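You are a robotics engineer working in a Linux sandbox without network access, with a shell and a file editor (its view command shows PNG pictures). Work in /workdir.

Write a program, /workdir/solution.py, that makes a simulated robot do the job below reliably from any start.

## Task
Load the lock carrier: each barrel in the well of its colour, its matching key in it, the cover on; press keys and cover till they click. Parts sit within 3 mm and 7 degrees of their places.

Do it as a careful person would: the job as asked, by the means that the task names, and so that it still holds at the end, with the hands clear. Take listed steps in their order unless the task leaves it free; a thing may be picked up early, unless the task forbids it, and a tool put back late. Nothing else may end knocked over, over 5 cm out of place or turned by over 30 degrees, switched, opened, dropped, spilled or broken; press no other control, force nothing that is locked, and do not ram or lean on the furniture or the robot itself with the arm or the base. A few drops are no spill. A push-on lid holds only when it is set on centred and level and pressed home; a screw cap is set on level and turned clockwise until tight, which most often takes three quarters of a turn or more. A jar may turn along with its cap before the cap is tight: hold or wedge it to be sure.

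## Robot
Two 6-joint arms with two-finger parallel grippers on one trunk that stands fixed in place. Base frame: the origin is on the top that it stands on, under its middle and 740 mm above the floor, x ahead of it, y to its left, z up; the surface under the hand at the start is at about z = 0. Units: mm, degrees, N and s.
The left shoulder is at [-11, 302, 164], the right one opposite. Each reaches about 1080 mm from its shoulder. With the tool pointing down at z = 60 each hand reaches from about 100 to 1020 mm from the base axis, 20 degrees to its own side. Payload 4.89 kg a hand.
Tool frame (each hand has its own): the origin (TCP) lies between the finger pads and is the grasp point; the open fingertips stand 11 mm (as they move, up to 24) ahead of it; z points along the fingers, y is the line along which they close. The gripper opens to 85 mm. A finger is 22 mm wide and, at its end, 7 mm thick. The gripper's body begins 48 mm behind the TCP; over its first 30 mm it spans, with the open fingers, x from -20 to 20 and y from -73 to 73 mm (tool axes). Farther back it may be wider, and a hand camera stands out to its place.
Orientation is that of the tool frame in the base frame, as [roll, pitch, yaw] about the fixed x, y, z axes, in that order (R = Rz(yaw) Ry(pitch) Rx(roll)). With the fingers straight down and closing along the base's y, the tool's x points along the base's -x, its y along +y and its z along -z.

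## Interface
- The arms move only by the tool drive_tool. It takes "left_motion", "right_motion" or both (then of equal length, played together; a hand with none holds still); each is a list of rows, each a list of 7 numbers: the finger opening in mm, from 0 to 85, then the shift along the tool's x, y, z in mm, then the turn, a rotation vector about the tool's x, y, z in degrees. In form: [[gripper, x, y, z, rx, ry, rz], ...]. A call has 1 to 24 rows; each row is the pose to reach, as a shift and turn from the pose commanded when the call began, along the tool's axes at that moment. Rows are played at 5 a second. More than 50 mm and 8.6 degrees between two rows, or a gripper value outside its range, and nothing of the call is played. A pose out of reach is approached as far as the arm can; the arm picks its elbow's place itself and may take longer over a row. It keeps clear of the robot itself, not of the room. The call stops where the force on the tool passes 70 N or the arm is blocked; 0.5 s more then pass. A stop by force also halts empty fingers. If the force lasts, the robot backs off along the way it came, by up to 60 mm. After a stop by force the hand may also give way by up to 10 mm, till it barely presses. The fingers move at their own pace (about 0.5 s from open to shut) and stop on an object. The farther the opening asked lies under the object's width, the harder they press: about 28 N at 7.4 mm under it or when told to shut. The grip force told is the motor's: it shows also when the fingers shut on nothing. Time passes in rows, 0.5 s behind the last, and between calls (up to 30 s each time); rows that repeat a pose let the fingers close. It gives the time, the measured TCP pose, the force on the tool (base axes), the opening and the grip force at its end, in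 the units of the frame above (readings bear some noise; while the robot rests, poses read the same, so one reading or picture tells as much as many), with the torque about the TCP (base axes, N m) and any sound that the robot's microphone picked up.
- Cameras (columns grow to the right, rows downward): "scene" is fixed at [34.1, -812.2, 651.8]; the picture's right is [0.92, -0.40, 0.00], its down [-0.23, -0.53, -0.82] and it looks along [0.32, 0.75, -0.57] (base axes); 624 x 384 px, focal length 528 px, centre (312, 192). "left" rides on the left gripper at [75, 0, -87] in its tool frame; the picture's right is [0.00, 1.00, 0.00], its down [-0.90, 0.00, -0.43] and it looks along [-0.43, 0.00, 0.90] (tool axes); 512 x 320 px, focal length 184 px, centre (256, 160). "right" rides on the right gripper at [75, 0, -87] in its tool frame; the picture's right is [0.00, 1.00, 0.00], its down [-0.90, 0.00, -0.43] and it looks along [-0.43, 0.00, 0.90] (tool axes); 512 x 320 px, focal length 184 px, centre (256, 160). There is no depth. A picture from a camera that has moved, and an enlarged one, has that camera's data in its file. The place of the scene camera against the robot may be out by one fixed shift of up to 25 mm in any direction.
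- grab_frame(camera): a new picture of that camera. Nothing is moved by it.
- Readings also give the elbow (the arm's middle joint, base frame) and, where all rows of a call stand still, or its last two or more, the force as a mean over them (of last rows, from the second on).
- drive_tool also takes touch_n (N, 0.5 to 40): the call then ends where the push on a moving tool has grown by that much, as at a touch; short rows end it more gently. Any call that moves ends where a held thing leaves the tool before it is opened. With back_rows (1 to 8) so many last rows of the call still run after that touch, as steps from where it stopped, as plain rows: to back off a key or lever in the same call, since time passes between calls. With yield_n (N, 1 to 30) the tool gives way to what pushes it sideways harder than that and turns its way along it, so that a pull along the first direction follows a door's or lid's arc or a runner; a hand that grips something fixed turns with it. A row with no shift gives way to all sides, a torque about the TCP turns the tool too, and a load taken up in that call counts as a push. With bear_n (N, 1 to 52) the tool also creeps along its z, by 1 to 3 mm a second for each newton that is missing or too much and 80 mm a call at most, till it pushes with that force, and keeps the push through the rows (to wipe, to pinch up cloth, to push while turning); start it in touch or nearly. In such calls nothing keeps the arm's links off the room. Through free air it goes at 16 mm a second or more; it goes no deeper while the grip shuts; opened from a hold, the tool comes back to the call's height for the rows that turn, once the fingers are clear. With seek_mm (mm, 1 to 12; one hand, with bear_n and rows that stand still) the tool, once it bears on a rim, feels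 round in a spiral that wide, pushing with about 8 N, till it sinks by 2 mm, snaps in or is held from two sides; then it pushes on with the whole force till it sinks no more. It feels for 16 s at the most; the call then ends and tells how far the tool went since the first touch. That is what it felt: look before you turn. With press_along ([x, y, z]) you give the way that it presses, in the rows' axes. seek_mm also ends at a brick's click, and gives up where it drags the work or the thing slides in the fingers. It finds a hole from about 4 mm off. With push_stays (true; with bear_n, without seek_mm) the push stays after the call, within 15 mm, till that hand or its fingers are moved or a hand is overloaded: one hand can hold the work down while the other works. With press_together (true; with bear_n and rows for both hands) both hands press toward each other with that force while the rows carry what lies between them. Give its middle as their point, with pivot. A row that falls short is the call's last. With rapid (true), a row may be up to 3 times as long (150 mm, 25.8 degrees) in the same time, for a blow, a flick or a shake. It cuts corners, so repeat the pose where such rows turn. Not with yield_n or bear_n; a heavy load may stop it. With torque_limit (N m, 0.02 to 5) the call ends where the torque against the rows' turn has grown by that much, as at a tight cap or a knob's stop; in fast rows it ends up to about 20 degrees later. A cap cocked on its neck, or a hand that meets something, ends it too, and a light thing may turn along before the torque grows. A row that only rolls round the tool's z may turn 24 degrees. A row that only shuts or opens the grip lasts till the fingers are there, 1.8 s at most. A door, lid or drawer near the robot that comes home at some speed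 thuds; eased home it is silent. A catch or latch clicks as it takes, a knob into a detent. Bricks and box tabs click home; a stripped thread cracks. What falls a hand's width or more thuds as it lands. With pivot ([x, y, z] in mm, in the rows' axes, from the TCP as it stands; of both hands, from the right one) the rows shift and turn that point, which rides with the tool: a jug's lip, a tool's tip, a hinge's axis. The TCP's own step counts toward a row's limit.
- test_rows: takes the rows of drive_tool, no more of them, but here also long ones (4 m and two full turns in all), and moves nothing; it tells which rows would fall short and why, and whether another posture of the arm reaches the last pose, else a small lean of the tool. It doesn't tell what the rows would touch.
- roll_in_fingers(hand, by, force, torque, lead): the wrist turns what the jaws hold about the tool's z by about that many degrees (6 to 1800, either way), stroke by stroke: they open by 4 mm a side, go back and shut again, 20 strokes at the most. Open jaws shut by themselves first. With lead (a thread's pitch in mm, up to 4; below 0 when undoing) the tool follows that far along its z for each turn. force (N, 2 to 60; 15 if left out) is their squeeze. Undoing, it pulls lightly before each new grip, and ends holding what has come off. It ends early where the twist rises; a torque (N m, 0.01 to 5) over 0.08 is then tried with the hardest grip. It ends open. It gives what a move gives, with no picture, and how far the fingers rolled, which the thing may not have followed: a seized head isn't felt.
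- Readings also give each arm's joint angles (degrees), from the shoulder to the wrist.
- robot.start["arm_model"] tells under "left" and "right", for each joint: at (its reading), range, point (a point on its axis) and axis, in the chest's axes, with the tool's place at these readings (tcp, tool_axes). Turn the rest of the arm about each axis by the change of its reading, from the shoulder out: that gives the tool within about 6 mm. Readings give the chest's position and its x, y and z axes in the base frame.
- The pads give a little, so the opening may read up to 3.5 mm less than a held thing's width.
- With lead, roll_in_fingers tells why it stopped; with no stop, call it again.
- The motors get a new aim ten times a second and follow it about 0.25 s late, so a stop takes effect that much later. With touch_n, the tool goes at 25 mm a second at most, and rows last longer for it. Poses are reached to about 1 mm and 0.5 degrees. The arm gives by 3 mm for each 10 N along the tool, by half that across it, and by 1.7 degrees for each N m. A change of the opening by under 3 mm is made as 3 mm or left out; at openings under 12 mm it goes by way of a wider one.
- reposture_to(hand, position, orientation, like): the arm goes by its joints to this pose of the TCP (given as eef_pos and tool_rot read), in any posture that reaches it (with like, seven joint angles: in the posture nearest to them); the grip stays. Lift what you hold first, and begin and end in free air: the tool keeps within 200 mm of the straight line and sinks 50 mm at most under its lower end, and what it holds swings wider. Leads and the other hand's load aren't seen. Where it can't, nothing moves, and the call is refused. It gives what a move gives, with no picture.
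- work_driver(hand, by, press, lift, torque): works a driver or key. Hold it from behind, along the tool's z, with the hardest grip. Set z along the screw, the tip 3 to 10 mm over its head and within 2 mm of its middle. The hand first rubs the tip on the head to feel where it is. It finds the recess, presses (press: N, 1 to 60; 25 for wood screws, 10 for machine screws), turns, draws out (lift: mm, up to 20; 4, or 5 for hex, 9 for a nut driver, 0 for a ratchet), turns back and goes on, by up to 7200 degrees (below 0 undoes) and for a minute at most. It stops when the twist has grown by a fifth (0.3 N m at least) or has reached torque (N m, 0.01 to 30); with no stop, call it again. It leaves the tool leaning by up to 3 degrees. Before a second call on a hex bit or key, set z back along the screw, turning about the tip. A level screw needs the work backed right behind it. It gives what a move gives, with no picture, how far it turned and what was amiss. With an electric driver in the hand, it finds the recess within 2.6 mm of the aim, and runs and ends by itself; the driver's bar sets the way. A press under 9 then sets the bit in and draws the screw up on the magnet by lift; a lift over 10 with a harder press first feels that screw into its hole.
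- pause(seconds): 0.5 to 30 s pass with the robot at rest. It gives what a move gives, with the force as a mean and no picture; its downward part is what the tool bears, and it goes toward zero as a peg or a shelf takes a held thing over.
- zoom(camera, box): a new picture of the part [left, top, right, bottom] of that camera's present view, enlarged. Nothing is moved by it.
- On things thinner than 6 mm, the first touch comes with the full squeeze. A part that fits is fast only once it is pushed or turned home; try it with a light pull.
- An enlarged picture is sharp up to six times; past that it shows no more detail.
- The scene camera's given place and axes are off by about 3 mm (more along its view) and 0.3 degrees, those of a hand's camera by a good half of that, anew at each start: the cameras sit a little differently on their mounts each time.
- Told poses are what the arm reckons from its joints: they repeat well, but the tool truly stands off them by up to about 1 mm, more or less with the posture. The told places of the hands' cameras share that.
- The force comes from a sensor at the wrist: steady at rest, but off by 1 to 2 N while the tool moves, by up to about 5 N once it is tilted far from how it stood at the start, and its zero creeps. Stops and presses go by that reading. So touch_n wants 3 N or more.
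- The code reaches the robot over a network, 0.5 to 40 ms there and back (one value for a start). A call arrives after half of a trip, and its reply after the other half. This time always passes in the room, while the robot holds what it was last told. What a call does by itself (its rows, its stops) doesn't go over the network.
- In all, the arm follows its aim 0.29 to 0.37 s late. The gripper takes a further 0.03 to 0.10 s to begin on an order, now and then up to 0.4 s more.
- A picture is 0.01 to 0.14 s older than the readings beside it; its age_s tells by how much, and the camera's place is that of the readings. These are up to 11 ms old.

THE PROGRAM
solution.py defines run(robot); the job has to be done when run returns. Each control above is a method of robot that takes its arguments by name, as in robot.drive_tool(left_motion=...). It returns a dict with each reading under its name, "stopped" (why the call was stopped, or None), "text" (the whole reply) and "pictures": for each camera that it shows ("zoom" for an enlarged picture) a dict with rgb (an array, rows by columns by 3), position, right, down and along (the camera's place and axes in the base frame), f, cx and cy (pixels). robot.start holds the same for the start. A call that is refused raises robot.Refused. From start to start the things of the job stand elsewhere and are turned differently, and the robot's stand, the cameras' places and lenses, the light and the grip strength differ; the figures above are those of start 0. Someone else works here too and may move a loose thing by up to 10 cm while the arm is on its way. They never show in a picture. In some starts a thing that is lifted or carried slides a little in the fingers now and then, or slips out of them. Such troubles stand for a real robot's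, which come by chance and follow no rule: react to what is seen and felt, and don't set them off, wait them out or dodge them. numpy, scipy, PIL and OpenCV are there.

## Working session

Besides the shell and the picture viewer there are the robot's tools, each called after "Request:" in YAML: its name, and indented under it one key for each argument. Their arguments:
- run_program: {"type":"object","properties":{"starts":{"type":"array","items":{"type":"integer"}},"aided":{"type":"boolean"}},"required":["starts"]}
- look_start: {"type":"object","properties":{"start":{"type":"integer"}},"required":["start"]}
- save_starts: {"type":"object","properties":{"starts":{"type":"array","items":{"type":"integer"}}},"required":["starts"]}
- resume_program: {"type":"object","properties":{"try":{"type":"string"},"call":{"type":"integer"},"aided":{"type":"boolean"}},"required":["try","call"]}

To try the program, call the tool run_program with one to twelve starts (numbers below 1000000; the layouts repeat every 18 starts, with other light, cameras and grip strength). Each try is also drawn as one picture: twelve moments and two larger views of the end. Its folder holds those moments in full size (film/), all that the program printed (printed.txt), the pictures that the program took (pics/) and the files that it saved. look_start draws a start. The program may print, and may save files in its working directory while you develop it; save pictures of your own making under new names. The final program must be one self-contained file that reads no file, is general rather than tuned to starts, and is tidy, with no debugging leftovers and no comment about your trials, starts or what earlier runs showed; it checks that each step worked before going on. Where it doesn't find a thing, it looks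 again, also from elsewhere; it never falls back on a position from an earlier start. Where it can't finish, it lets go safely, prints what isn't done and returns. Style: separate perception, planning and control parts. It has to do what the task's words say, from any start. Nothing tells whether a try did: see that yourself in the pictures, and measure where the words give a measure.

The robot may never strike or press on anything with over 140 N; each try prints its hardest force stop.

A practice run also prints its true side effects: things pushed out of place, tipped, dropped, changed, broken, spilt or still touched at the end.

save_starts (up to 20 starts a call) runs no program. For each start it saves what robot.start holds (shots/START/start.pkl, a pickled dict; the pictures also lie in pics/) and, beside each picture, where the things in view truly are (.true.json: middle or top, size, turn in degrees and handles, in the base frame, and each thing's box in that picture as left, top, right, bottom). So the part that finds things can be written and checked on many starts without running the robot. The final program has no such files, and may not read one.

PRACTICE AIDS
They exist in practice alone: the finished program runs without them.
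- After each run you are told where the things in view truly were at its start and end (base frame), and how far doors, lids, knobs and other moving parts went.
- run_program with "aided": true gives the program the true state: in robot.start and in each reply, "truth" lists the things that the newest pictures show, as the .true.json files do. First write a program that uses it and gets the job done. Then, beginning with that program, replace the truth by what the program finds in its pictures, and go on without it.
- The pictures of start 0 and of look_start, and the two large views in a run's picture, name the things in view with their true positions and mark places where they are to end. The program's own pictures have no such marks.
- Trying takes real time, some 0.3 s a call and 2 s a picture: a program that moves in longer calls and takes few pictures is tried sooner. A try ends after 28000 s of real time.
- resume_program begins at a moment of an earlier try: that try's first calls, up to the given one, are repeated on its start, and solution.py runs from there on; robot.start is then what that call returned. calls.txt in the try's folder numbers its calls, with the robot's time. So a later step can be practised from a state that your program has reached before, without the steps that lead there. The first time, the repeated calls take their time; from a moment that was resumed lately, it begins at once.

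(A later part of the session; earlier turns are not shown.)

Request:
run_program:
  starts: [101,109,110,111,114,115,116,117,102,103,104,105]
  aided: true

```text
start 101: the program ran to its end; ended at 709 s after 469 calls; force stops 0; side effects: none; picture: runs/019_start101/film.png
truly, at the start (base frame, mm): lock carrier middle [272.0, -95.0, 17.0], turned -29.0 degrees; blue lock barrel middle [282.0, 37.0, 21.0], turned -118.0 degrees; yellow lock barrel middle [363.0, 42.0, 21.0], turned -85.0 degrees; white lock barrel middle [369.0, 206.0, 30.0], turned -38.0 degrees; red door key middle [321.0, -263.0, 32.0], turned -79.0 degrees; blue door key middle [266.0, -273.0, 32.0], turned -79.0 degrees; green door key middle [219.0, -327.0, 32.0], turned -79.0 degrees; yellow door key middle [329.0, -306.0, 32.0], turned -79.0 degrees; purple door key middle [211.0, -284.0, 32.0], turned -79.0 degrees; white door key middle [274.0, -316.0, 32.0], turned -79.0 degrees; clear carrier cover middle [168.0, 276.0, 37.0], turned -176.0 degrees; heavy stapler lever middle [761.0, 150.0, 370.0], turned to -0.0 degrees (shut 0.0, open 72.0); staple strip middle [780.0, 150.0, 240.0], turned 90.0 degrees; comb binder lever middle [770.0, -580.0, 382.0], turned to -0.0 degrees (shut 0.0, open 72.0); staple strip middle [790.0, 49.0, 148.0], turned 90.0 degrees; lock carrier leaflet middle [557.0, -91.0, 133.0], turned -87.0 degrees
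truly, at the end (base frame, mm): lock carrier middle [272.0, -95.0, 17.0], turned -29.0 degrees; red lock barrel middle [194.0, -52.0, 37.0], turned -29.0 degrees; blue lock barrel middle [225.0, -69.0, 37.0], turned -28.0 degrees; green lock barrel middle [257.0, -86.0, 37.0], turned -29.0 degrees; yellow lock barrel middle [288.0, -104.0, 37.0], turned -29.0 degrees; purple lock barrel middle [320.0, -122.0, 37.0], turned -29.0 degrees; white lock barrel middle [351.0, -139.0, 37.0], turned -29.0 degrees; red door key middle [198.0, -45.0, 59.0], turned -29.0 degrees; blue door key middle [228.0, -62.0, 59.0], turned -28.0 degrees; green door key middle [260.0, -79.0, 59.0], turned -28.0 degrees; yellow door key middle [292.0, -97.0, 59.0], turned -30.0 degrees; purple door key middle [323.0, -115.0, 59.0], turned -29.0 degrees; white door key middle [355.0, -132.0, 59.0], turned -29.0 degrees; clear carrier cover middle [272.0, -95.0, 63.0], turned -29.0 degrees
truly, parts that move: heavy stapler lever turns from 0 (shut) to 72 (open) degrees: -0 at the start, -0 to -0 on the way, -0 at the end; comb binder lever turns from 0 (shut) to 72 (open) degrees: -0 at the start, -0 to -0 on the way, -0 at the end; seal press lever turns from 0 (shut) to 72 (open) degrees: -0 at the start, -0 to -0 on the way, -0 at the end
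cover: it does not keep still
cover: the fingers did not get hold of it
The carrier is loaded.
calls 469 cpu 220

start 109: the program ran to its end; ended at 657 s after 437 calls; force stops 0; side effects: none; picture: runs/019_start109/film.png
truly, at the start (base frame, mm): lock carrier middle [171.0, -115.0, 17.0], turned 1.0 degrees; red lock barrel middle [290.0, 44.0, 21.0], turned 33.0 degrees; blue lock barrel middle [138.0, 185.0, 30.0], turned -91.0 degrees; green lock barrel middle [193.0, 192.0, 30.0], turned -64.0 degrees; yellow lock barrel middle [347.0, 51.0, 21.0], turned -63.0 degrees; purple lock barrel middle [308.0, 159.0, 30.0], turned -81.0 degrees; white lock barrel middle [362.0, 147.0, 30.0], turned 15.0 degrees; red door key middle [275.0, -229.0, 32.0], turned -71.0 degrees; blue door key middle [222.0, -247.0, 32.0], turned -71.0 degrees; yellow door key middle [289.0, -270.0, 32.0], turned -71.0 degrees; purple door key middle [169.0, -265.0, 32.0], turned -71.0 degrees; white door key middle [236.0, -288.0, 32.0], turned -71.0 degrees; clear carrier cover middle [318.0, 297.0, 37.0], turned 27.0 degrees; heavy stapler lever middle [761.0, 150.0, 370.0], turned to -0.0 degrees (shut 0.0, open 72.0); staple strip middle [780.0, 150.0, 240.0], turned 90.0 degrees; comb binder lever middle [770.0, -580.0, 382.0], turned to -0.0 degrees (shut 0.0, open 72.0)
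truly, at the end (base frame, mm): lock carrier middle [170.0, -115.0, 17.0], turned 1.0 degrees; red lock barrel middle [81.0, -117.0, 37.0], turned 1.0 degrees; blue lock barrel middle [117.0, -117.0, 37.0], turned -1.0 degrees; green lock barrel middle [152.0, -116.0, 37.0], turned 1.0 degrees; yellow lock barrel middle [189.0, -116.0, 37.0], turned 2.0 degrees; purple lock barrel middle [224.0, -115.0, 37.0], turned 1.0 degrees; white lock barrel middle [261.0, -114.0, 37.0], turned 1.0 degrees; blue door key middle [117.0, -109.0, 59.0], turned 1.0 degrees; green door key middle [152.0, -108.0, 59.0], turned 1.0 degrees; yellow door key middle [189.0, -108.0, 59.0], turned 0.0 degrees; purple door key middle [224.0, -107.0, 59.0], turned 2.0 degrees; white door key middle [261.0, -106.0, 59.0], turned 1.0 degrees; clear carrier cover middle [170.0, -115.0, 63.0], turned 1.0 degrees
truly, parts that move: heavy stapler lever turns from 0 (shut) to 72 (open) degrees: -0 at the start, -0 to -0 on the way, -0 at the end; comb binder lever turns from 0 (shut) to 72 (open) degrees: -0 at the start, -0 to -0 on the way, -0 at the end
The carrier is loaded.
calls 437 cpu 188

start 110: the program ran to its end; ended at 765 s after 493 calls; force stops 0; side effects: none; picture: runs/019_start110/film.png
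truly, at the start (base frame, mm): lock carrier middle [243.0, -145.0, 17.0], turned 169.0 degrees; red lock barrel middle [348.0, 160.0, 30.0], turned 39.0 degrees; blue lock barrel middle [227.0, 159.0, 30.0], turned 109.0 degrees; green lock barrel middle [371.0, -8.0, 21.0], turned 177.0 degrees; yellow lock barrel middle [467.0, 163.0, 16.0], turned -83.0 degrees; purple lock barrel middle [221.0, 79.0, 30.0], turned 34.0 degrees; white lock barrel middle [435.0, 23.0, 21.0], turned -22.0 degrees; red door key middle [326.0, -339.0, 32.0], turned -89.0 degrees; blue door key middle [270.0, -340.0, 32.0], turned -89.0 degrees; green door key middle [215.0, -385.0, 32.0], turned -89.0 degrees; yellow door key middle [327.0, -383.0, 32.0], turned -89.0 degrees; purple door key middle [214.0, -341.0, 32.0], turned -89.0 degrees; white door key middle [271.0, -384.0, 32.0], turned -89.0 degrees; clear carrier cover middle [310.0, 227.0, 56.0], turned 5.0 degrees; heavy stapler lever middle [811.0, 100.0, 370.0], turned to -0.0 degrees (shut 0.0, open 72.0); lock carrier leaflet middle [587.0, -93.0, 133.0], turned -95.0 degrees
truly, at the end (base frame, mm): lock carrier middle [243.0, -145.0, 17.0], turned 169.0 degrees; red lock barrel middle [332.0, -162.0, 37.0], turned 170.0 degrees; blue lock barrel middle [296.0, -155.0, 37.0], turned 169.0 degrees; green lock barrel middle [261.0, -149.0, 37.0], turned 168.0 degrees; yellow lock barrel middle [226.0, -142.0, 37.0], turned 169.0 degrees; purple lock barrel middle [190.0, -135.0, 37.0], turned 169.0 degrees; white lock barrel middle [155.0, -128.0, 37.0], turned 169.0 degrees; red door key middle [330.0, -170.0, 59.0], turned -11.0 degrees; blue door key middle [295.0, -163.0, 59.0], turned -10.0 degrees; green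 door key middle [259.0, -157.0, 59.0], turned -12.0 degrees; yellow door key middle [224.0, -150.0, 59.0], turned -11.0 degrees; purple door key middle [189.0, -143.0, 59.0], turned -10.0 degrees; white door key middle [154.0, -136.0, 59.0], turned -11.0 degrees; clear carrier cover middle [243.0, -145.0, 63.0], turned -11.0 degrees
truly, parts that move: heavy stapler lever turns from 0 (shut) to 72 (open) degrees: -0 at the start, -0 to -0 on the way, -0 at the end
yellow barrel: the left arm stopped in row 6 (left hand): the held thing left the tool; the commanded pose is now the measured one
yellow barrel: it does not keep still
The carrier is loaded.
calls 493 cpu 259

start 111: the program ran to its end; ended at 630 s after 430 calls; force stops 0; side effects: none; picture: runs/019_start111/film.png
truly, at the start (base frame, mm): lock carrier middle [233.0, -111.0, 17.0], turned -81.0 degrees; red lock barrel middle [406.0, -3.0, 21.0], turned 11.0 degrees; blue lock barrel middle [377.0, 134.0, 30.0], turned 109.0 degrees; green lock barrel middle [412.0, 66.0, 30.0], turned -56.0 degrees; yellow lock barrel middle [254.0, 136.0, 30.0], turned 16.0 degrees; purple lock barrel middle [309.0, 115.0, 30.0], turned 142.0 degrees; white lock barrel middle [333.0, 3.0, 21.0], turned -48.0 degrees; yellow door key middle [347.0, -349.0, 32.0], turned -79.0 degrees; clear carrier cover middle [193.0, 215.0, 37.0], turned -14.0 degrees; lock carrier leaflet middle [591.0, -87.0, 133.0], turned -87.0 degrees; heavy stapler lever middle [811.0, 100.0, 370.0], turned to -0.0 degrees (shut 0.0, open 72.0); comb binder lever middle [820.0, -630.0, 382.0], turned to -0.0 degrees (shut 0.0, open 72.0); staple strip middle [830.0, 100.0, 240.0], turned 90.0 degrees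; staple strip middle [840.0, -21.0, 148.0], turned 90.0 degrees; staple strip middle [840.0, -1.0, 148.0], turned 90.0 degrees; binding comb middle [809.0, -200.0, 150.0], turned 90.0 degrees
truly, at the end (base frame, mm): lock carrier middle [233.0, -111.0, 17.0], turned -81.0 degrees; red lock barrel middle [219.0, -23.0, 37.0], turned -81.0 degrees; blue lock barrel middle [224.0, -58.0, 37.0], turned -81.0 degrees; green lock barrel middle [230.0, -94.0, 37.0], turned -82.0 degrees; yellow lock barrel middle [235.0, -129.0, 37.0], turned -81.0 degrees; purple lock barrel middle [241.0, -165.0, 37.0], turned -83.0 degrees; white lock barrel middle [247.0, -200.0, 37.0], turned -81.0 degrees; red door key middle [227.0, -21.0, 59.0], turned -81.0 degrees; blue door key middle [232.0, -57.0, 59.0], turned -82.0 degrees; green door key middle [238.0, -93.0, 59.0], turned -81.0 degrees; yellow door key middle [243.0, -128.0, 59.0], turned -81.0 degrees; purple door key middle [249.0, -164.0, 59.0], turned -81.0 degrees; white door key middle [255.0, -199.0, 59.0], turned -81.0 degrees; clear carrier cover middle [233.0, -111.0, 63.0], turned 99.0 degrees
truly, parts that move: heavy stapler lever turns from 0 (shut) to 72 (open) degrees: -0 at the start, -0 to -0 on the way, -0 at the end; comb binder lever turns from 0 (shut) to 72 (open) degrees: -0 at the start, -0 to -0 on the way, -0 at the end
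cover: the left arm fell short
cover: the left arm fell short
The carrier is loaded.
calls 430 cpu 165

start 114: the program ran to its end; ended at 859 s after 484 calls; force stops 0; side effects: none; picture: runs/019_start114/film.png
truly, at the start (base frame, mm): lock carrier middle [258.0, -127.0, 17.0], turned -170.0 degrees; red lock barrel middle [169.0, 103.0, 7.0], turned -60.0 degrees; blue lock barrel middle [437.0, 94.0, 30.0], turned -130.0 degrees; green lock barrel middle [395.0, 138.0, 30.0], turned 113.0 degrees; yellow lock barrel middle [283.0, 84.0, 30.0], turned -164.0 degrees; purple lock barrel middle [381.0, -7.0, 21.0], turned -145.0 degrees; white lock barrel middle [234.0, 122.0, 30.0], turned 58.0 degrees; red door key middle [349.0, -321.0, 32.0], turned -90.0 degrees; blue door key middle [293.0, -321.0, 32.0], turned -90.0 degrees; green door key middle [237.0, -365.0, 32.0], turned -90.0 degrees; yellow door key middle [349.0, -365.0, 32.0], turned -90.0 degrees; purple door key middle [237.0, -321.0, 32.0], turned -90.0 degrees; white door key middle [293.0, -365.0, 32.0], turned -90.0 degrees; clear carrier cover middle [264.0, 226.0, 37.0], turned 16.0 degrees; lock carrier leaflet middle [613.0, -68.0, 133.0], turned -90.0 degrees; staple strip middle [840.0, -21.0, 148.0], turned 90.0 degrees
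truly, at the end (base frame, mm): lock carrier middle [258.0, -128.0, 17.0], turned -170.0 degrees; red lock barrel middle [347.0, -112.0, 37.0], turned -168.0 degrees; blue lock barrel middle [311.0, -118.0, 37.0], turned -170.0 degrees; green lock barrel middle [277.0, -125.0, 37.0], turned -170.0 degrees; yellow lock barrel middle [241.0, -131.0, 37.0], turned -170.0 degrees; purple lock barrel middle [205.0, -137.0, 37.0], turned -171.0 degrees; white lock barrel middle [170.0, -143.0, 37.0], turned -170.0 degrees; red door key middle [349.0, -120.0, 59.0], turned 9.0 degrees; blue door key middle [313.0, -126.0, 59.0], turned 9.0 degrees; green door key middle [278.0, -133.0, 59.0], turned 10.0 degrees; yellow door key middle [242.0, -139.0, 59.0], turned -170.0 degrees; purple door key middle [207.0, -145.0, 59.0], turned -171.0 degrees; white door key middle [171.0, -150.0, 59.0], turned -170.0 degrees; clear carrier cover middle [258.0, -128.0, 63.0], turned 10.0 degrees
purple barrel: the right arm stopped in row 4 (right hand): the held thing left the tool; the commanded pose is now the measured one
green key: the left arm finds no way
green key: the left arm finds no way
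The carrier is loaded.
calls 484 cpu 349

start 115: the program ran to its end; ended at 415 s after 134 calls; force stops 0; side effects: none; picture: runs/019_start115/film.png
truly, at the start (base frame, mm): lock carrier middle [289.0, -143.0, 17.0], turned 169.0 degrees; red lock barrel middle [200.0, 58.0, 30.0], turned 128.0 degrees; blue lock barrel middle [459.0, 27.0, 7.0], turned 71.0 degrees; green lock barrel middle [270.0, 94.0, 30.0], turned -117.0 degrees; yellow lock barrel middle [364.0, -8.0, 21.0], turned 8.0 degrees; purple lock barrel middle [410.0, 99.0, 30.0], turned -1.0 degrees; red door key middle [383.0, -279.0, 32.0], turned -68.0 degrees; blue door key middle [331.0, -300.0, 32.0], turned -68.0 degrees; green door key middle [295.0, -361.0, 32.0], turned -68.0 degrees; yellow door key middle [399.0, -320.0, 32.0], turned -68.0 degrees; white door key middle [347.0, -341.0, 32.0], turned -68.0 degrees; clear carrier cover middle [328.0, 196.0, 37.0], turned -12.0 degrees; lock carrier leaflet middle [588.0, -170.0, 133.0], turned -91.0 degrees; comb binder lever middle [820.0, -630.0, 382.0], turned to -0.0 degrees (shut 0.0, open 72.0); barrel board middle [306.0, 139.0, 5.0], turned -91.0 degrees; heavy stapler lever middle [811.0, 100.0, 370.0], turned to -0.0 degrees (shut 0.0, open 72.0)
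truly, at the end (base frame, mm): lock carrier middle [289.0, -143.0, 17.0], turned 169.0 degrees; red lock barrel middle [378.0, -161.0, 37.0], turned 169.0 degrees; blue lock barrel middle [459.0, 27.0, 7.0], turned 71.0 degrees; green lock barrel middle [270.0, 94.0, 30.0], turned -117.0 degrees; yellow lock barrel middle [364.0, -8.0, 21.0], turned 8.0 degrees; purple lock barrel middle [410.0, 99.0, 30.0], turned -1.0 degrees; white lock barrel middle [276.0, 15.0, 7.0], turned 7.0 degrees; red door key middle [383.0, -279.0, 32.0], turned -68.0 degrees; yellow door key middle [399.0, -320.0, 32.0], turned -68.0 degrees; clear carrier cover middle [328.0, 196.0, 37.0], turned -12.0 degrees
truly, parts that move: comb binder lever turns from 0 (shut) to 72 (open) degrees: -0 at the start, -0 to -0 on the way, -0 at the end; heavy stapler lever turns from 0 (shut) to 72 (open) degrees: -0 at the start, -0 to -0 on the way, -0 at the end
blue barrel: no hand can take it where it is
blue barrel: no hand can take it where it is
blue barrel: no hand can take it where it is
blue barrel: no hand can take it where it is
blue barrel: no hand can take it where it is
blue barrel: no hand can take it where it is
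blue barrel: no hand can take it where it is
Giving up: the blue barrel could not be put in its place
Not done: blue barrel, green barrel, yellow barrel, purple barrel, white barrel, red key, blue key, green key, yellow key, purple key, white key, cover
calls 134 cpu 862

start 116: the program ran to its end; ended at 886 s after 478 calls; force stops 0; side effects: none; picture: runs/019_start116/film.png
truly, at the start (base frame, mm): lock carrier middle [268.0, -16.0, 17.0], turned 26.0 degrees; red lock barrel middle [219.0, 273.0, 30.0], turned 116.0 degrees; blue lock barrel middle [280.0, 123.0, 21.0], turned 137.0 degrees; green lock barrel middle [264.0, 222.0, 30.0], turned 81.0 degrees; yellow lock barrel middle [119.0, 269.0, 7.0], turned -123.0 degrees; purple lock barrel middle [148.0, 133.0, 21.0], turned -142.0 degrees; white lock barrel middle [377.0, 172.0, 30.0], turned 94.0 degrees; red door key middle [332.0, -168.0, 32.0], turned -81.0 degrees; blue door key middle [277.0, -177.0, 32.0], turned -81.0 degrees; green door key middle [229.0, -229.0, 32.0], turned -81.0 degrees; yellow door key middle [339.0, -211.0, 32.0], turned -81.0 degrees; purple door key middle [222.0, -186.0, 32.0], turned -81.0 degrees; white door key middle [284.0, -220.0, 32.0], turned -81.0 degrees; clear carrier cover middle [384.0, 321.0, 37.0], turned -178.0 degrees; heavy stapler lever middle [761.0, 200.0, 370.0], turned to -0.0 degrees (shut 0.0, open 72.0); lock carrier leaflet middle [513.0, -14.0, 133.0], turned -90.0 degrees
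truly, at the end (base frame, mm): lock carrier middle [268.0, -15.0, 17.0], turned 27.0 degrees; red lock barrel middle [188.0, -55.0, 37.0], turned 26.0 degrees; blue lock barrel middle [219.0, -39.0, 37.0], turned 26.0 degrees; green lock barrel middle [252.0, -23.0, 37.0], turned 26.0 degrees; yellow lock barrel middle [284.0, -7.0, 37.0], turned 27.0 degrees; purple lock barrel middle [316.0, 9.0, 37.0], turned 27.0 degrees; white lock barrel middle [348.0, 25.0, 37.0], turned 26.0 degrees; red door key middle [184.0, -48.0, 59.0], turned 26.0 degrees; blue door key middle [216.0, -32.0, 59.0], turned 27.0 degrees; green door key middle [248.0, -16.0, 59.0], turned 27.0 degrees; yellow door key middle [280.0, 0.0, 59.0], turned 26.0 degrees; purple door key middle [312.0, 16.0, 59.0], turned 26.0 degrees; white door key middle [345.0, 32.0, 59.0], turned 26.0 degrees; clear carrier cover middle [268.0, -15.0, 63.0], turned 27.0 degrees
truly, parts that move: heavy stapler lever turns from 0 (shut) to 72 (open) degrees: -0 at the start, -0 to -0 on the way, -0 at the end; seal press lever turns from 0 (shut) to 72 (open) degrees: -0 at the start, -0 to -0 on the way, -0 at the end
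red barrel: the left arm finds no way
yellow barrel: the right arm finds no way
The carrier is loaded.
calls 478 cpu 422

start 117: the program ran to its end; ended at 1058 s after 589 calls; force stops 0; side effects: none; picture: runs/019_start117/film.png
truly, at the start (base frame, mm): lock carrier middle [233.0, -114.0, 17.0], turned 11.0 degrees; blue lock barrel middle [319.0, 142.0, 30.0], turned -179.0 degrees; green lock barrel middle [401.0, -7.0, 21.0], turned -166.0 degrees; yellow lock barrel middle [279.0, 26.0, 7.0], turned -28.0 degrees; white lock barrel middle [404.0, 154.0, 30.0], turned -149.0 degrees; red door key middle [350.0, -316.0, 32.0], turned -120.0 degrees; blue door key middle [302.0, -288.0, 32.0], turned -120.0 degrees; green door key middle [231.0, -298.0, 32.0], turned -120.0 degrees; yellow door key middle [328.0, -354.0, 32.0], turned -120.0 degrees; purple door key middle [253.0, -260.0, 32.0], turned -120.0 degrees; white door key middle [280.0, -326.0, 32.0], turned -120.0 degrees; clear carrier cover middle [309.0, 234.0, 37.0], turned -9.0 degrees; lock carrier leaflet middle [583.0, -152.0, 133.0], turned -90.0 degrees; comb binder lever middle [820.0, -630.0, 382.0], turned to -0.0 degrees (shut 0.0, open 72.0); barrel board middle [322.0, 150.0, 5.0], turned -86.0 degrees; comb binder middle [939.0, -630.0, 201.0], turned 90.0 degrees
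truly, at the end (base frame, mm): lock carrier middle [233.0, -114.0, 17.0], turned 11.0 degrees; red lock barrel middle [145.0, -131.0, 37.0], turned 11.0 degrees; blue lock barrel middle [180.0, -124.0, 37.0], turned 8.0 degrees; green lock barrel middle [215.0, -118.0, 37.0], turned 12.0 degrees; yellow lock barrel middle [251.0, -111.0, 37.0], turned 10.0 degrees; purple lock barrel middle [286.0, -105.0, 37.0], turned 9.0 degrees; white lock barrel middle [322.0, -98.0, 37.0], turned 10.0 degrees; red door key middle [143.0, -123.0, 59.0], turned -170.0 degrees; blue door key middle [179.0, -116.0, 59.0], turned -170.0 degrees; green door key middle [214.0, -110.0, 59.0], turned -170.0 degrees; yellow door key middle [250.0, -103.0, 59.0], turned -170.0 degrees; purple door key middle [285.0, -97.0, 59.0], turned -170.0 degrees; white door key middle [321.0, -90.0, 59.0], turned -170.0 degrees; clear carrier cover middle [233.0, -114.0, 63.0], turned 10.0 degrees
truly, parts that move: comb binder lever turns from 0 (shut) to 72 (open) degrees: -0 at the start, -0 to -0 on the way, -0 at the end; comb binder closing lever turns from 0 (shut) to 60 (open) degrees: -0 at the start, -0 to -0 on the way, -0 at the end
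red barrel: the right arm stopped in row 4 (right hand): the held thing left the tool; the commanded pose is now the measured one
red barrel: the left arm stopped in row 5 (left hand): the held thing left the tool; the commanded pose is now the measured one
blue barrel: the left arm stopped in row 6 (left hand): the held thing left the tool; the commanded pose is now the measured one
blue barrel: the left arm stopped in row 5 (left hand): the held thing left the tool; the commanded pose is now the measured one
yellow barrel: the left arm stopped in row 6 (left hand): the held thing left the tool; the commanded pose is now the measured one
yellow barrel: the left arm stopped in row 5 (left hand): the held thing left the tool; the commanded pose is now the measured one
The carrier is loaded.
calls 589 cpu 442

start 102: the program ran to its end; ended at 726 s after 466 calls; force stops 0; side effects: none; picture: runs/019_start102/film.png
truly, at the start (base frame, mm): lock carrier middle [204.0, -127.0, 17.0], turned -152.0 degrees; green lock barrel middle [422.0, 8.0, 21.0], turned 102.0 degrees; yellow lock barrel middle [412.0, 140.0, 30.0], turned 60.0 degrees; purple lock barrel middle [394.0, 79.0, 30.0], turned 17.0 degrees; white lock barrel middle [342.0, 17.0, 21.0], turned 91.0 degrees; red door key middle [339.0, -289.0, 32.0], turned -95.0 degrees; blue door key middle [283.0, -284.0, 32.0], turned -95.0 degrees; green door key middle [223.0, -323.0, 32.0], turned -95.0 degrees; yellow door key middle [335.0, -333.0, 32.0], turned -95.0 degrees; purple door key middle [227.0, -279.0, 32.0], turned -95.0 degrees; white door key middle [279.0, -328.0, 32.0], turned -95.0 degrees; clear carrier cover middle [290.0, 242.0, 37.0], turned 178.0 degrees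; lock carrier leaflet middle [579.0, -93.0, 133.0], turned -89.0 degrees; heavy stapler lever middle [811.0, 100.0, 370.0], turned to -0.0 degrees (shut 0.0, open 72.0); staple strip middle [840.0, -21.0, 148.0], turned 90.0 degrees; staple strip middle [840.0, -1.0, 148.0], turned 90.0 degrees
truly, at the end (base frame, mm): lock carrier middle [204.0, -127.0, 17.0], turned -152.0 degrees; red lock barrel middle [284.0, -84.0, 37.0], turned -152.0 degrees; blue lock barrel middle [251.0, -101.0, 37.0], turned -152.0 degrees; green lock barrel middle [221.0, -119.0, 37.0], turned -152.0 degrees; yellow lock barrel middle [189.0, -136.0, 37.0], turned -152.0 degrees; purple lock barrel middle [156.0, -153.0, 37.0], turned -150.0 degrees; red door key middle [288.0, -91.0, 60.0], turned -152.0 degrees; blue door key middle [255.0, -109.0, 60.0], turned -152.0 degrees; green door key middle [225.0, -126.0, 59.0], turned -152.0 degrees; yellow door key middle [193.0, -143.0, 59.0], turned -152.0 degrees; purple door key middle [160.0, -160.0, 59.0], turned -152.0 degrees; clear carrier cover middle [204.0, -127.0, 63.0], turned 28.0 degrees
truly, parts that move: heavy stapler lever turns from 0 (shut) to 72 (open) degrees: -0 at the start, -0 to -0 on the way, -0 at the end; seal press lever turns from 0 (shut) to 72 (open) degrees: -0 at the start, -0 to -0 on the way, -0 at the end
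cover: the left arm stopped in row 6 (left hand): the held thing left the tool; the commanded pose is now the measured one
cover: the left arm stopped in row 5 (left hand): the held thing left the tool; the commanded pose is now the measured one
cover: the fingers did not get hold of it
The carrier is loaded.
calls 466 cpu 234

start 103: the program ran to its end; ended at 604 s after 401 calls; force stops 0; side effects: none; picture: runs/019_start103/film.png
truly, at the start (base frame, mm): lock carrier middle [319.0, -83.0, 17.0], turned -8.0 degrees; red lock barrel middle [366.0, 75.0, 30.0], turned -16.0 degrees; blue lock barrel middle [304.0, 75.0, 30.0], turned 98.0 degrees; green lock barrel middle [397.0, 25.0, 21.0], turned 170.0 degrees; yellow lock barrel middle [242.0, 69.0, 30.0], turned 16.0 degrees; purple lock barrel middle [439.0, 123.0, 30.0], turned -116.0 degrees; white lock barrel middle [441.0, 67.0, 30.0], turned -14.0 degrees; red door key middle [365.0, -312.0, 32.0], turned -87.0 degrees; blue door key middle [309.0, -316.0, 32.0], turned -87.0 degrees; green door key middle [255.0, -363.0, 32.0], turned -87.0 degrees; yellow door key middle [367.0, -356.0, 32.0], turned -87.0 degrees; purple door key middle [253.0, -319.0, 32.0], turned -87.0 degrees; white door key middle [311.0, -359.0, 32.0], turned -87.0 degrees; clear carrier cover middle [302.0, 219.0, 37.0], turned -11.0 degrees; lock carrier leaflet middle [590.0, -209.0, 133.0], turned -95.0 degrees; key board middle [310.0, -337.0, 15.0], turned -87.0 degrees
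truly, at the end (base frame, mm): lock carrier middle [319.0, -83.0, 17.0], turned -8.0 degrees; red lock barrel middle [230.0, -71.0, 37.0], turned -9.0 degrees; blue lock barrel middle [266.0, -76.0, 37.0], turned -8.0 degrees; green lock barrel middle [302.0, -81.0, 37.0], turned -9.0 degrees; yellow lock barrel middle [337.0, -87.0, 37.0], turned -9.0 degrees; purple lock barrel middle [373.0, -92.0, 37.0], turned -9.0 degrees; white lock barrel middle [408.0, -97.0, 37.0], turned -8.0 degrees; red door key middle [232.0, -63.0, 59.0], turned -9.0 degrees; blue door key middle [267.0, -68.0, 59.0], turned -9.0 degrees; green door key middle [303.0, -73.0, 59.0], turned -8.0 degrees; yellow door key middle [338.0, -79.0, 59.0], turned -8.0 degrees; purple door key middle [374.0, -84.0, 59.0], turned -9.0 degrees; white door key middle [409.0, -89.0, 59.0], turned -8.0 degrees; clear carrier cover middle [319.0, -83.0, 63.0], turned -8.0 degrees
The carrier is loaded.
calls 401 cpu 175

start 104: the program ran to its end; ended at 481 s after 165 calls; force stops 0; side effects: none; picture: runs/019_start104/film.png
truly, at the start (base frame, mm): lock carrier middle [277.0, -119.0, 17.0], turned -134.0 degrees; red lock barrel middle [436.0, -13.0, 21.0], turned 55.0 degrees; blue lock barrel middle [166.0, 149.0, 7.0], turned -94.0 degrees; green lock barrel middle [242.0, 65.0, 30.0], turned -135.0 degrees; yellow lock barrel middle [345.0, 28.0, 21.0], turned -85.0 degrees; purple lock barrel middle [165.0, 83.0, 7.0], turned -85.0 degrees; white lock barrel middle [424.0, 105.0, 30.0], turned -95.0 degrees; red door key middle [333.0, -340.0, 32.0], turned -102.0 degrees; blue door key middle [279.0, -328.0, 32.0], turned -102.0 degrees; green door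 key middle [214.0, -359.0, 32.0], turned -102.0 degrees; yellow door key middle [324.0, -383.0, 32.0], turned -102.0 degrees; purple door key middle [224.0, -316.0, 32.0], turned -102.0 degrees; white door key middle [269.0, -371.0, 32.0], turned -102.0 degrees; clear carrier cover middle [339.0, 228.0, 37.0], turned -163.0 degrees; lock carrier leaflet middle [584.0, 14.0, 133.0], turned -90.0 degrees; barrel board middle [320.0, 140.0, 5.0], turned -90.0 degrees
truly, at the end (base frame, mm): lock carrier middle [277.0, -119.0, 17.0], turned -134.0 degrees; red lock barrel middle [339.0, -54.0, 37.0], turned -134.0 degrees; blue lock barrel middle [166.0, 149.0, 7.0], turned -94.0 degrees; green lock barrel middle [242.0, 65.0, 30.0], turned -135.0 degrees; yellow lock barrel middle [345.0, 28.0, 21.0], turned -85.0 degrees; purple lock barrel middle [165.0, 83.0, 7.0], turned -85.0 degrees; white lock barrel middle [424.0, 105.0, 30.0], turned -95.0 degrees; red door key middle [333.0, -340.0, 32.0], turned -102.0 degrees; blue door key middle [279.0, -328.0, 32.0], turned -102.0 degrees; green door key middle [214.0, -359.0, 32.0], turned -102.0 degrees; yellow door key middle [324.0, -383.0, 32.0], turned -102.0 degrees; purple door key middle [224.0, -316.0, 32.0], turned -102.0 degrees; white door key middle [269.0, -371.0, 32.0], turned -102.0 degrees; clear carrier cover middle [339.0, 228.0, 37.0], turned -163.0 degrees
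blue barrel: the left arm finds no way
blue barrel: the left arm finds no way
blue barrel: the left arm finds no way
blue barrel: the left arm finds no way
blue barrel: the left arm finds no way
blue barrel: the left arm finds no way
blue barrel: the left arm finds no way
blue barrel: the left arm finds no way
blue barrel: the left arm finds no way
blue barrel: the left arm finds no way
blue barrel: the left arm finds no way
blue barrel: the left arm finds no way
blue barrel: the left arm finds no way
blue barrel: the left arm finds no way
Giving up: the blue barrel could not be put in its place
Not done: blue barrel, green barrel, yellow barrel, purple barrel, white barrel, red key, blue key, green key, yellow key, purple key, white key, cover
calls 165 cpu 357

start 105: the program ran to its end; ended at 875 s after 497 calls; force stops 0; side effects: none; picture: runs/019_start105/film.png
truly, at the start (base frame, mm): lock carrier middle [219.0, -9.0, 17.0], turned -139.0 degrees; red lock barrel middle [171.0, 185.0, 7.0], turned -90.0 degrees; blue lock barrel middle [224.0, 238.0, 30.0], turned 2.0 degrees; green lock barrel middle [436.0, 235.0, 30.0], turned 49.0 degrees; yellow lock barrel middle [347.0, 107.0, 7.0], turned 7.0 degrees; purple lock barrel middle [402.0, 81.0, 21.0], turned -98.0 degrees; white lock barrel middle [329.0, 231.0, 30.0], turned -23.0 degrees; red door key middle [322.0, -233.0, 32.0], turned -92.0 degrees; blue door key middle [266.0, -231.0, 32.0], turned -92.0 degrees; green door key middle [208.0, -273.0, 32.0], turned -92.0 degrees; yellow door key middle [320.0, -277.0, 32.0], turned -92.0 degrees; purple door key middle [210.0, -229.0, 32.0], turned -92.0 degrees; white door key middle [264.0, -275.0, 32.0],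 turned -92.0 degrees; clear carrier cover middle [287.0, 332.0, 37.0], turned 0.0 degrees; barrel board middle [320.0, 240.0, 5.0], turned -90.0 degrees; lock carrier leaflet middle [573.0, -101.0, 133.0], turned -89.0 degrees
truly, at the end (base frame, mm): lock carrier middle [219.0, -9.0, 17.0], turned -139.0 degrees; red lock barrel middle [288.0, 51.0, 37.0], turned -141.0 degrees; blue lock barrel middle [260.0, 27.0, 37.0], turned -138.0 degrees; green lock barrel middle [233.0, 4.0, 37.0], turned -138.0 degrees; yellow lock barrel middle [206.0, -20.0, 37.0], turned -139.0 degrees; purple lock barrel middle [178.0, -43.0, 37.0], turned -139.0 degrees; white lock barrel middle [151.0, -67.0, 37.0], turned -138.0 degrees; red door key middle [293.0, 44.0, 59.0], turned -139.0 degrees; blue door key middle [266.0, 21.0, 59.0], turned -139.0 degrees; green door key middle [238.0, -2.0, 59.0], turned -139.0 degrees; yellow door key middle [211.0, -26.0, 59.0], turned 41.0 degrees; purple door key middle [184.0, -49.0, 59.0], turned -139.0 degrees; white door key middle [156.0, -73.0, 59.0], turned 41.0 degrees; clear carrier cover middle [219.0, -9.0, 63.0], turned 41.0 degrees
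cover: the right arm fell short
The carrier is loaded.
calls 497 cpu 339
```

```bash
cd /workdir; grep -n "plan\|TROUBLE\|test_rows" runs/019_start104/log.txt | cut -c1-230 | head -34; echo; grep -n "plan\|TROUBLE\|place blue b\|visited" runs/019_start115/log.txt | cut -c1-200 | head -14
```

```text
36:[50 t67] plan red barrel right cost 5.5 w 17 home True tilt-in-thing 0 goal [338.0, -54.0, 16.0] tool lean 0 cpu 2.0
40:[68 t126] plan red barrel right cost 1.5 w 17 home True tilt-in-thing 0 goal [339.0, -55.0, 16.0] tool lean 0 cpu 1.9
53:[89 t156] plan blue barrel left cost 16.5 w 33 home False tilt-in-thing 30 goal [300.0, 90.0, 9.0] tool lean 30 cpu 9.4
56:[96 t179] plan blue barrel left cost 12.5 w 33 home False tilt-in-thing 30 goal [300.0, 90.0, 9.0] tool lean 30 cpu 9.4
57:[97 t179]   test_rows left hand would fall short: row 3, 4 (row 3: the arm would meet the robot's body; short by 4.0 mm and 0.0 degrees; another posture of the arm reaches the last pose)
58:[97 t179] TROUBLE the left arm finds no way
59:[97 t179] plan blue barrel left cost 18.5 w 33 home False tilt-in-thing 30 goal [300.0, 90.0, 9.0] tool lean 30 cpu 9.5
62:[101 t200] plan blue barrel left cost 18.5 w 33 home False tilt-in-thing 30 goal [300.0, 90.0, 9.0] tool lean 30 cpu 9.8
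63:[102 t200]   test_rows left hand would fall short: row 3, 4 (row 3: the arm would meet the robot's body; short by 5.0 mm and 0.0 degrees; another posture of the arm reaches the last pose)
64:[102 t200] TROUBLE the left arm finds no way
65:[102 t200] plan blue barrel left cost 24.5 w 33 home False tilt-in-thing 30 goal [300.0, 90.0, 9.0] tool lean 30 cpu 9.6
68:[106 t223] plan blue barrel left cost 24.5 w 33 home False tilt-in-thing 30 goal [300.0, 90.0, 9.0] tool lean 30 cpu 9.4
69:[107 t223]   test_rows left hand would fall short: row 4 (row 4: the arm would meet the robot's body; short by 36.0 mm and 0.0 degrees; another posture of the arm reaches the last pose)
70:[107 t223] TROUBLE the left arm finds no way
71:[107 t223] plan blue barrel left cost 30.5 w 33 home False tilt-in-thing 30 goal [300.0, 90.0, 9.0] tool lean 30 cpu 9.6
74:[111 t245] plan blue barrel left cost 30.5 w 33 home False tilt-in-thing 30 goal [300.0, 90.0, 9.0] tool lean 30 cpu 10.0
75:[112 t245]   test_rows left hand would fall short: row 4 (row 4: the arm would meet the robot's body; short by 40.0 mm and 0.0 degrees; another posture of the arm reaches the last pose)
76:[112 t245] TROUBLE the left arm finds no way
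77:[112 t245] plan blue barrel left cost 36.5 w 33 home False tilt-in-thing 30 goal [300.0, 90.0, 9.0] tool lean 30 cpu 9.6
80:[116 t268] plan blue barrel left cost 36.5 w 33 home False tilt-in-thing 30 goal [300.0, 90.0, 9.0] tool lean 30 cpu 9.5
81:[117 t268]   test_rows left hand would fall short: row 4 (row 4: the arm would meet the robot's body; short by 35.0 mm and 0.0 degrees; another posture of the arm reaches the last pose)
82:[117 t268] TROUBLE the left arm finds no way
83:[117 t268] plan blue barrel left cost 42.5 w 33 home False tilt-in-thing 30 goal [300.0, 90.0, 9.0] tool lean 30 cpu 9.7
86:[121 t290] plan blue barrel left cost 42.5 w 33 home False tilt-in-thing 30 goal [300.0, 90.0, 9.0] tool lean 30 cpu 9.4
87:[122 t290]   test_rows left hand would fall short: row 3, 4 (row 3: the arm would meet the robot's body; short by 4.0 mm and 0.0 degrees; another posture of the arm reaches the last pose)
88:[122 t290] TROUBLE the left arm finds no way
89:[122 t290] plan blue barrel left cost 48.5 w 33 home False tilt-in-thing 30 goal [300.0, 90.0, 9.0] tool lean 30 cpu 9.7
92:[126 t312] plan blue barrel left cost 48.5 w 33 home False tilt-in-thing 30 goal [300.0, 90.0, 9.0] tool lean 30 cpu 10.0
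93:[127 t312]   test_rows left hand would fall short: row 3, 4 (row 3: the arm would meet the robot's body; short by 5.0 mm and 0.0 degrees; another posture of the arm reaches the last pose)
94:[127 t312] TROUBLE the left arm finds no way
95:[127 t312] plan blue barrel left cost 54.5 w 33 home False tilt-in-thing 30 goal [300.0, 90.0, 9.0] tool lean 30 cpu 10.1
98:[131 t335] plan blue barrel left cost 54.5 w 33 home False tilt-in-thing 30 goal [300.0, 90.0, 9.0] tool lean 30 cpu 9.3
99:[132 t335]   test_rows left hand would fall short: row 3, 4 (row 3: the arm would meet the robot's body; short by 6.0 mm and 0.0 degrees; another posture of the arm reaches the last pose)
100:[132 t335] TROUBLE the left arm finds no way

17:[30 t32]   place blue barrel 0.74 [458.7, 27.8, 7.0] yaw 72 lean 90 seat -
20:[31 t32] visited (340, -60, 0) board [305.5, 138.5, 4.5] yaw 90 lean 0 leaflet [495.0, -166.0] missing ['blue key', 'green key', 'yellow key', 'purple key', 'white key']
22:[37 t60] visited (320, 190, 0) board [305.5, 138.5, 4.5] yaw 90 lean 0 leaflet [495.0, -166.0] missing ['blue key', 'green key', 'yellow key', 'purple key', 'white key']
33:[47 t64] visited (320, -290, 0) board [305.5, 138.5, 4.5] yaw 90 lean 0 leaflet [495.0, -166.0] missing []
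34:[47 t64] plan red barrel left cost 2.8 w 17 home True tilt-in-thing 0 goal [379.0, -160.0, 16.0] tool lean 0 cpu 2.0
37:[51 t95] plan red barrel left cost 0.7 w 17 home True tilt-in-thing 0 goal [379.0, -160.0, 16.0] tool lean 0 cpu 1.9
50:[71 t120] plan blue barrel None cpu 111.1
51:[71 t120] TROUBLE no hand can take it where it is
52:[76 t158]   place blue barrel 0.02 [344.0, -152.9, 36.9] yaw 169 lean 0 seat [-0.2, -0.2, 0.4, 0.0, 0.1, -0.0]
53:[81 t165]   place blue barrel 0.10 [343.0, -153.8, 36.2] yaw 169 lean 0 seat [0.1, 0.4, -0.3, -0.2, 0.1, 0.2]
55:[87 t169]   place blue barrel 0.72 [458.4, 27.5, 7.0] yaw 72 lean 90 seat -
56:[87 t169] visited (np.float64(378.1635491520997), np.float64(-168.38491255820446), 0) board [305.5, 138.5, 4.5] yaw 90 lean 0 leaflet [495.0, -166.0] missing []
57:[87 t169] plan blue barrel None cpu 109.3
58:[87 t169] TROUBLE no hand can take it where it is
```

```bash
cd /workdir; for s in 101 110 111; do echo == $s; grep -B9 -A1 "TROUBLE" runs/019_start$s/log.txt | grep -v "error\|^--" | cut -c1-175 | tail -32; done
```

```text
== 101
[371 t555]   held cover 0.36 SLID [0.0, -0.7, 1.2, 1.9, -38.1, 14.2]
[371 t555]   onward left cost 3.2 w 75 home False tilt-in-thing 87 goal [170.0, 247.0, 37.0] tool lean 53
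[373 t556]   held cover 0.42 SLID [-2.2, -0.5, 2.6, 1.2, -36.3, 12.9]
[373 t556]   onward left cost 3.0 w 75 home False tilt-in-thing 87 goal [170.0, 247.0, 37.0] tool lean 51
[375 t558]   held cover 0.38 SLID [-7.0, -0.1, 6.0, -0.1, -31.6, 10.0]
[375 t558]   onward left cost 2.5 w 75 home False tilt-in-thing 87 goal [170.0, 247.0, 37.0] tool lean 47
[375 t558] TROUBLE it does not keep still
[377 t564]   STOPPED stopped in row 15 (left hand): the held thing left the tool; the commanded pose is now the measured one
[377 t564] TROUBLE the left arm stopped in row 15 (left hand): the held thing left the tool; the commanded pose is now the measured one
[424 t648] plan cover left cost 1.5 w 14 home True tilt-in-thing 0 goal [272.0, -95.0, 16.0] tool lean 0 cpu 0.8
[428 t653]   place cover 0.48 [266.3, 20.0, 46.5] yaw -28 lean 0 seat -
[429 t653]   weak cover 0.43 [266.0, 20.0, 84.0]
[429 t653]   place cover 0.43 [266.4, 20.3, 46.5] yaw -28 lean 0 seat -
[429 t653] plan cover left cost -0.4 w 14 home True tilt-in-thing 0 goal [272.0, -95.0, 16.0] tool lean 0 cpu 0.8
[433 t664]   feel True off [0.3, -0.3, 6.9] rot [0.2, 0.1, 0.1] f [0.0, 0.6, 1.9] w 27.9 clicks 6
[434 t665]   grip 28 w 27.9 moved [0.0, 0.0, 0.1] f [-0.1, 0.5, 1.8]
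[435 t667] TROUBLE the fingers did not get hold of it
== 110
[148 t262]   place yellow barrel 0.65 [297.1, 27.2, 17.8] yaw -144 lean 90 seat -
[148 t262] plan yellow barrel left cost 9.5 w 17 home False tilt-in-thing 45 goal [300.0, 30.0, 0.0] tool lean 45 cpu 23.3
[152 t298]   place yellow barrel 0.56 [296.9, 27.4, 17.8] yaw -144 lean 90 seat -
[152 t298] plan yellow barrel left cost 7.9 w 17 home False tilt-in-thing 45 goal [300.0, 30.0, 0.0] tool lean 45 cpu 23.5
[156 t330]   feel False off [0.1, 0.2, -0.1] rot [0.2, -0.1, -0.0] f [0.1, 1.2, -0.1] w 31.6 clicks 0
[157 t332]   grip 0 w 16.8 moved [0.1, 0.1, -0.1] f [0.2, 1.2, -0.1]
[158 t333]   STOPPED stopped in row 6 (left hand): the held thing left the tool; the commanded pose is now the measured one
[158 t333] TROUBLE the left arm stopped in row 6 (left hand): the held thing left the tool; the commanded pose is now the measured one
[196 t379]   held yellow barrel 0.61 SLID [-0.2, -0.9, 1.5, -0.0, -0.3, 1.9]
[197 t379]   onward left cost 7.9 w 17 home True tilt-in-thing 30 goal [226.0, -142.0, 16.0] tool lean 30
[200 t382]   held yellow barrel 0.29  [0.1, -0.7, 0.3, -0.0, -0.0, 1.0]
[201 t382]   onward left cost 7.9 w 17 home True tilt-in-thing 30 goal [226.0, -142.0, 16.0] tool lean 30
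[203 t384]   held yellow barrel 0.39 SLID [5.7, -0.3, 8.5, -0.2, -22.9, -1.0]
[204 t384]   onward left cost 1.7 w 17 home True tilt-in-thing 7 goal [226.0, -142.0, 16.0] tool lean 7
[204 t384] TROUBLE it does not keep still
[207 t391]   feel True off [0.0, 0.0, 57.7] rot [0.0, 0.0, 0.0] f [-0.3, -0.7, 0.2] w 16.8 clicks 0
== 111
[374 t555]   place cover 0.72 [239.6, 299.4, 46.5] yaw 180 lean 0 seat -
[375 t555]   place cover 0.71 [239.6, 299.4, 46.5] yaw -180 lean 0 seat -
[375 t555] plan cover left cost 0.4 w 14 home True tilt-in-thing 15 goal [232.0, -112.0, 16.0] tool lean 15 cpu 0.7
[379 t561]   feel False off [0.0, 0.2, -0.1] rot [0.1, 0.2, 0.2] f [1.7, -0.5, -0.7] w 28.3 clicks 6
[380 t563]   grip 0 w 14.1 moved [0.0, 0.1, 0.0] f [0.0, -0.3, 0.3]
[385 t571]   held cover 0.37  [-0.1, -0.3, -0.3, 0.0, -0.0, -1.3]
[386 t571]   onward left cost 0.6 w 14 home True tilt-in-thing 15 goal [232.0, -112.0, 16.0] tool lean 15
[387 t574] TROUBLE the left arm fell short
[389 t577] TROUBLE the left arm fell short
[390 t578]   feel True off [-0.1, 0.4, 126.2] rot [0.3, -0.4, 0.0] f [1.8, -0.3, -2.0] w 14.1 clicks 6
[416 t608]   held cover 0.39  [0.3, 0.1, -0.1, 0.0, -0.3, -0.3]
[417 t608]   onward left cost 0.4 w 14 home True tilt-in-thing 0 goal [232.0, -112.0, 16.0] tool lean 0
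[419 t612]   feel True off [0.3, -0.5, 8.3] rot [-0.1, 0.2, 0.2] f [0.1, 1.2, -1.4] w 14.1 clicks 6
[420 t614]   press 14 {} moved [0.3, 0.7, -1.2] f [0.4, 4.8, 12.5] clicks 6
[421 t616]   press 24 {} moved [0.2, 0.0, -1.2] f [-1.2, 6.2, 21.1] clicks 6
[422 t618]   heard snap
[422 t618]   press 34 {} moved [-0.2, 1.1, -1.3] f [-1.5, 11.5, 31.4] clicks 7
[423 t620]   grip 21 w 21.3 moved [-0.1, 0.7, -0.8] f [0.4, 0.2, -0.7]
[424 t621] TROUBLE the left arm fell short
```

```bash
cd /workdir; ex(){ awk -F'[][ ]' -v a=$2 -v b=$3 '$2>=a && $2<=b' runs/019_start$1/log.txt | cut -c1-165; }; echo == 101; ex 101 352 371 | head -24; ex 101 425 440 | grep -v onward; echo == 110; ex 110 183 207 | grep -v onward; echo == 111; sed -n '385,392p;422,427p' runs/019_start111/calls.txt | cut -c1-260
```

```text
== 101
[354 t530]   feel False off [-0.2, -0.1, 0.2] rot [-0.1, 0.2, 0.2] f [-1.0, 0.3, 1.1] w 85.2 clicks 6
[355 t532]   grip 0 w 74.8 moved [0.1, -0.2, 0.4] f [-1.1, 0.2, 1.7]
[360 t540]   held cover 0.18 SLID [-1.4, -0.3, 5.9, 1.9, -67.8, 1.7]
[360 t540]   onward left cost 0.5 w 75 home False tilt-in-thing 90 goal [170.0, 247.0, 37.0] tool lean 15
[362 t543]   held cover 0.44 SLID [-1.2, -1.5, 6.5, 1.8, -14.4, 3.7]
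[362 t543]       fit_held error [-2.6, 6.2, -3.7] lean 92/93
[362 t543]   onward left cost 1.1 w 75 home False tilt-in-thing 91 goal [170.0, 247.0, 37.0] tool lean 30
[364 t546]   held cover 0.47 SLID [-4.7, -0.1, 7.9, -0.3, -36.9, 10.6]
[364 t546]       fit_held error [3.4, 3.4, -11.4] lean 89/89
[364 t546]   onward left cost 3.2 w 75 home False tilt-in-thing 87 goal [170.0, 247.0, 37.0] tool lean 52
[367 t549]   held cover 0.63 SLID [-4.2, -0.2, 4.2, 1.5, -33.4, 6.1]
[367 t549]       fit_held error [-3.8, 4.8, 1.7] lean 90/86
[367 t549]   onward left cost 2.9 w 75 home False tilt-in-thing 90 goal [170.0, 247.0, 37.0] tool lean 49
[369 t553]   held cover 0.33 SLID [-5.7, -0.3, 5.8, 0.4, -35.3, 11.4]
[369 t553]       fit_held error [2.8, 5.1, -10.9] lean 92/88
[369 t553]   onward left cost 2.9 w 75 home False tilt-in-thing 87 goal [170.0, 247.0, 37.0] tool lean 50
[371 t555]   held cover 0.36 SLID [0.0, -0.7, 1.2, 1.9, -38.1, 14.2]
[371 t555]       fit_held error [2.4, 4.5, -5.0] lean 92/85
[371 t555]   onward left cost 3.2 w 75 home False tilt-in-thing 87 goal [170.0, 247.0, 37.0] tool lean 53
[428 t653]       recognise error [6.3, 10.0, -6.5] lean 0/18
[428 t653]   place cover 0.48 [266.3, 20.0, 46.5] yaw -28 lean 0 seat -
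[429 t653]       recognise error [6.4, 10.3, -6.5] lean 0/18
[429 t653]   weak cover 0.43 [266.0, 20.0, 84.0]
[429 t653]   place cover 0.43 [266.4, 20.3, 46.5] yaw -28 lean 0 seat -
[429 t653] plan cover left cost -0.4 w 14 home True tilt-in-thing 0 goal [272.0, -95.0, 16.0] tool lean 0 cpu 0.8
[433 t664]   feel True off [0.3, -0.3, 6.9] rot [0.2, 0.1, 0.1] f [0.0, 0.6, 1.9] w 27.9 clicks 6
[434 t665]   grip 28 w 27.9 moved [0.0, 0.0, 0.1] f [-0.1, 0.5, 1.8]
[435 t667] TROUBLE the fingers did not get hold of it
[440 t669]       recognise error [-0.2, 1.6, -0.8] lean 17/18
[440 t669]   place cover 0.51 [259.8, 11.6, 52.2] yaw -31 lean 17 seat -
== 110
[185 t371]   held yellow barrel 0.62 SLID [-0.2, -0.9, 1.4, -0.0, -0.2, 1.9]
[185 t371]       fit_held error [0.9, 0.0, -0.4] lean 28/29
[189 t374]   held yellow barrel 0.29  [0.2, -0.7, 0.3, -0.0, -0.0, 1.2]
[189 t374]       fit_held error [1.0, 0.6, 0.6] lean 0/1
[192 t376]   held yellow barrel 0.41 SLID [5.5, -0.3, 8.5, -0.2, -28.3, -1.6]
[192 t376]       fit_held error [-0.2, -7.8, -6.8] lean 28/1
[196 t379]   held yellow barrel 0.61 SLID [-0.2, -0.9, 1.5, -0.0, -0.3, 1.9]
[196 t379]       fit_held error [0.4, 0.2, 0.1] lean 28/29
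[200 t382]   held yellow barrel 0.29  [0.1, -0.7, 0.3, -0.0, -0.0, 1.0]
[200 t382]       fit_held error [1.1, 0.3, 0.4] lean 1/1
[203 t384]   held yellow barrel 0.39 SLID [5.7, -0.3, 8.5, -0.2, -22.9, -1.0]
[203 t384]       fit_held error [-0.2, -5.6, -8.0] lean 23/1
[204 t384] TROUBLE it does not keep still
[207 t391]   feel True off [0.0, 0.0, 57.7] rot [0.0, 0.0, 0.0] f [-0.3, -0.7, 0.2] w 16.8 clicks 0
== 111
385 571.2 s zoom
386 571.5 s zoom
387 573.8 s drive_tool
388 574.7 s test_rows
389 577.1 s drive_tool
390 578.1 s drive_tool
391 579.6 s drive_tool
392 581.2 s drive_tool
422 617.7 s drive_tool
423 619.5 s drive_tool
424 621.2 s drive_tool
425 621.2 s test_rows
426 625.1 s drive_tool
427 625.1 s zoom
```

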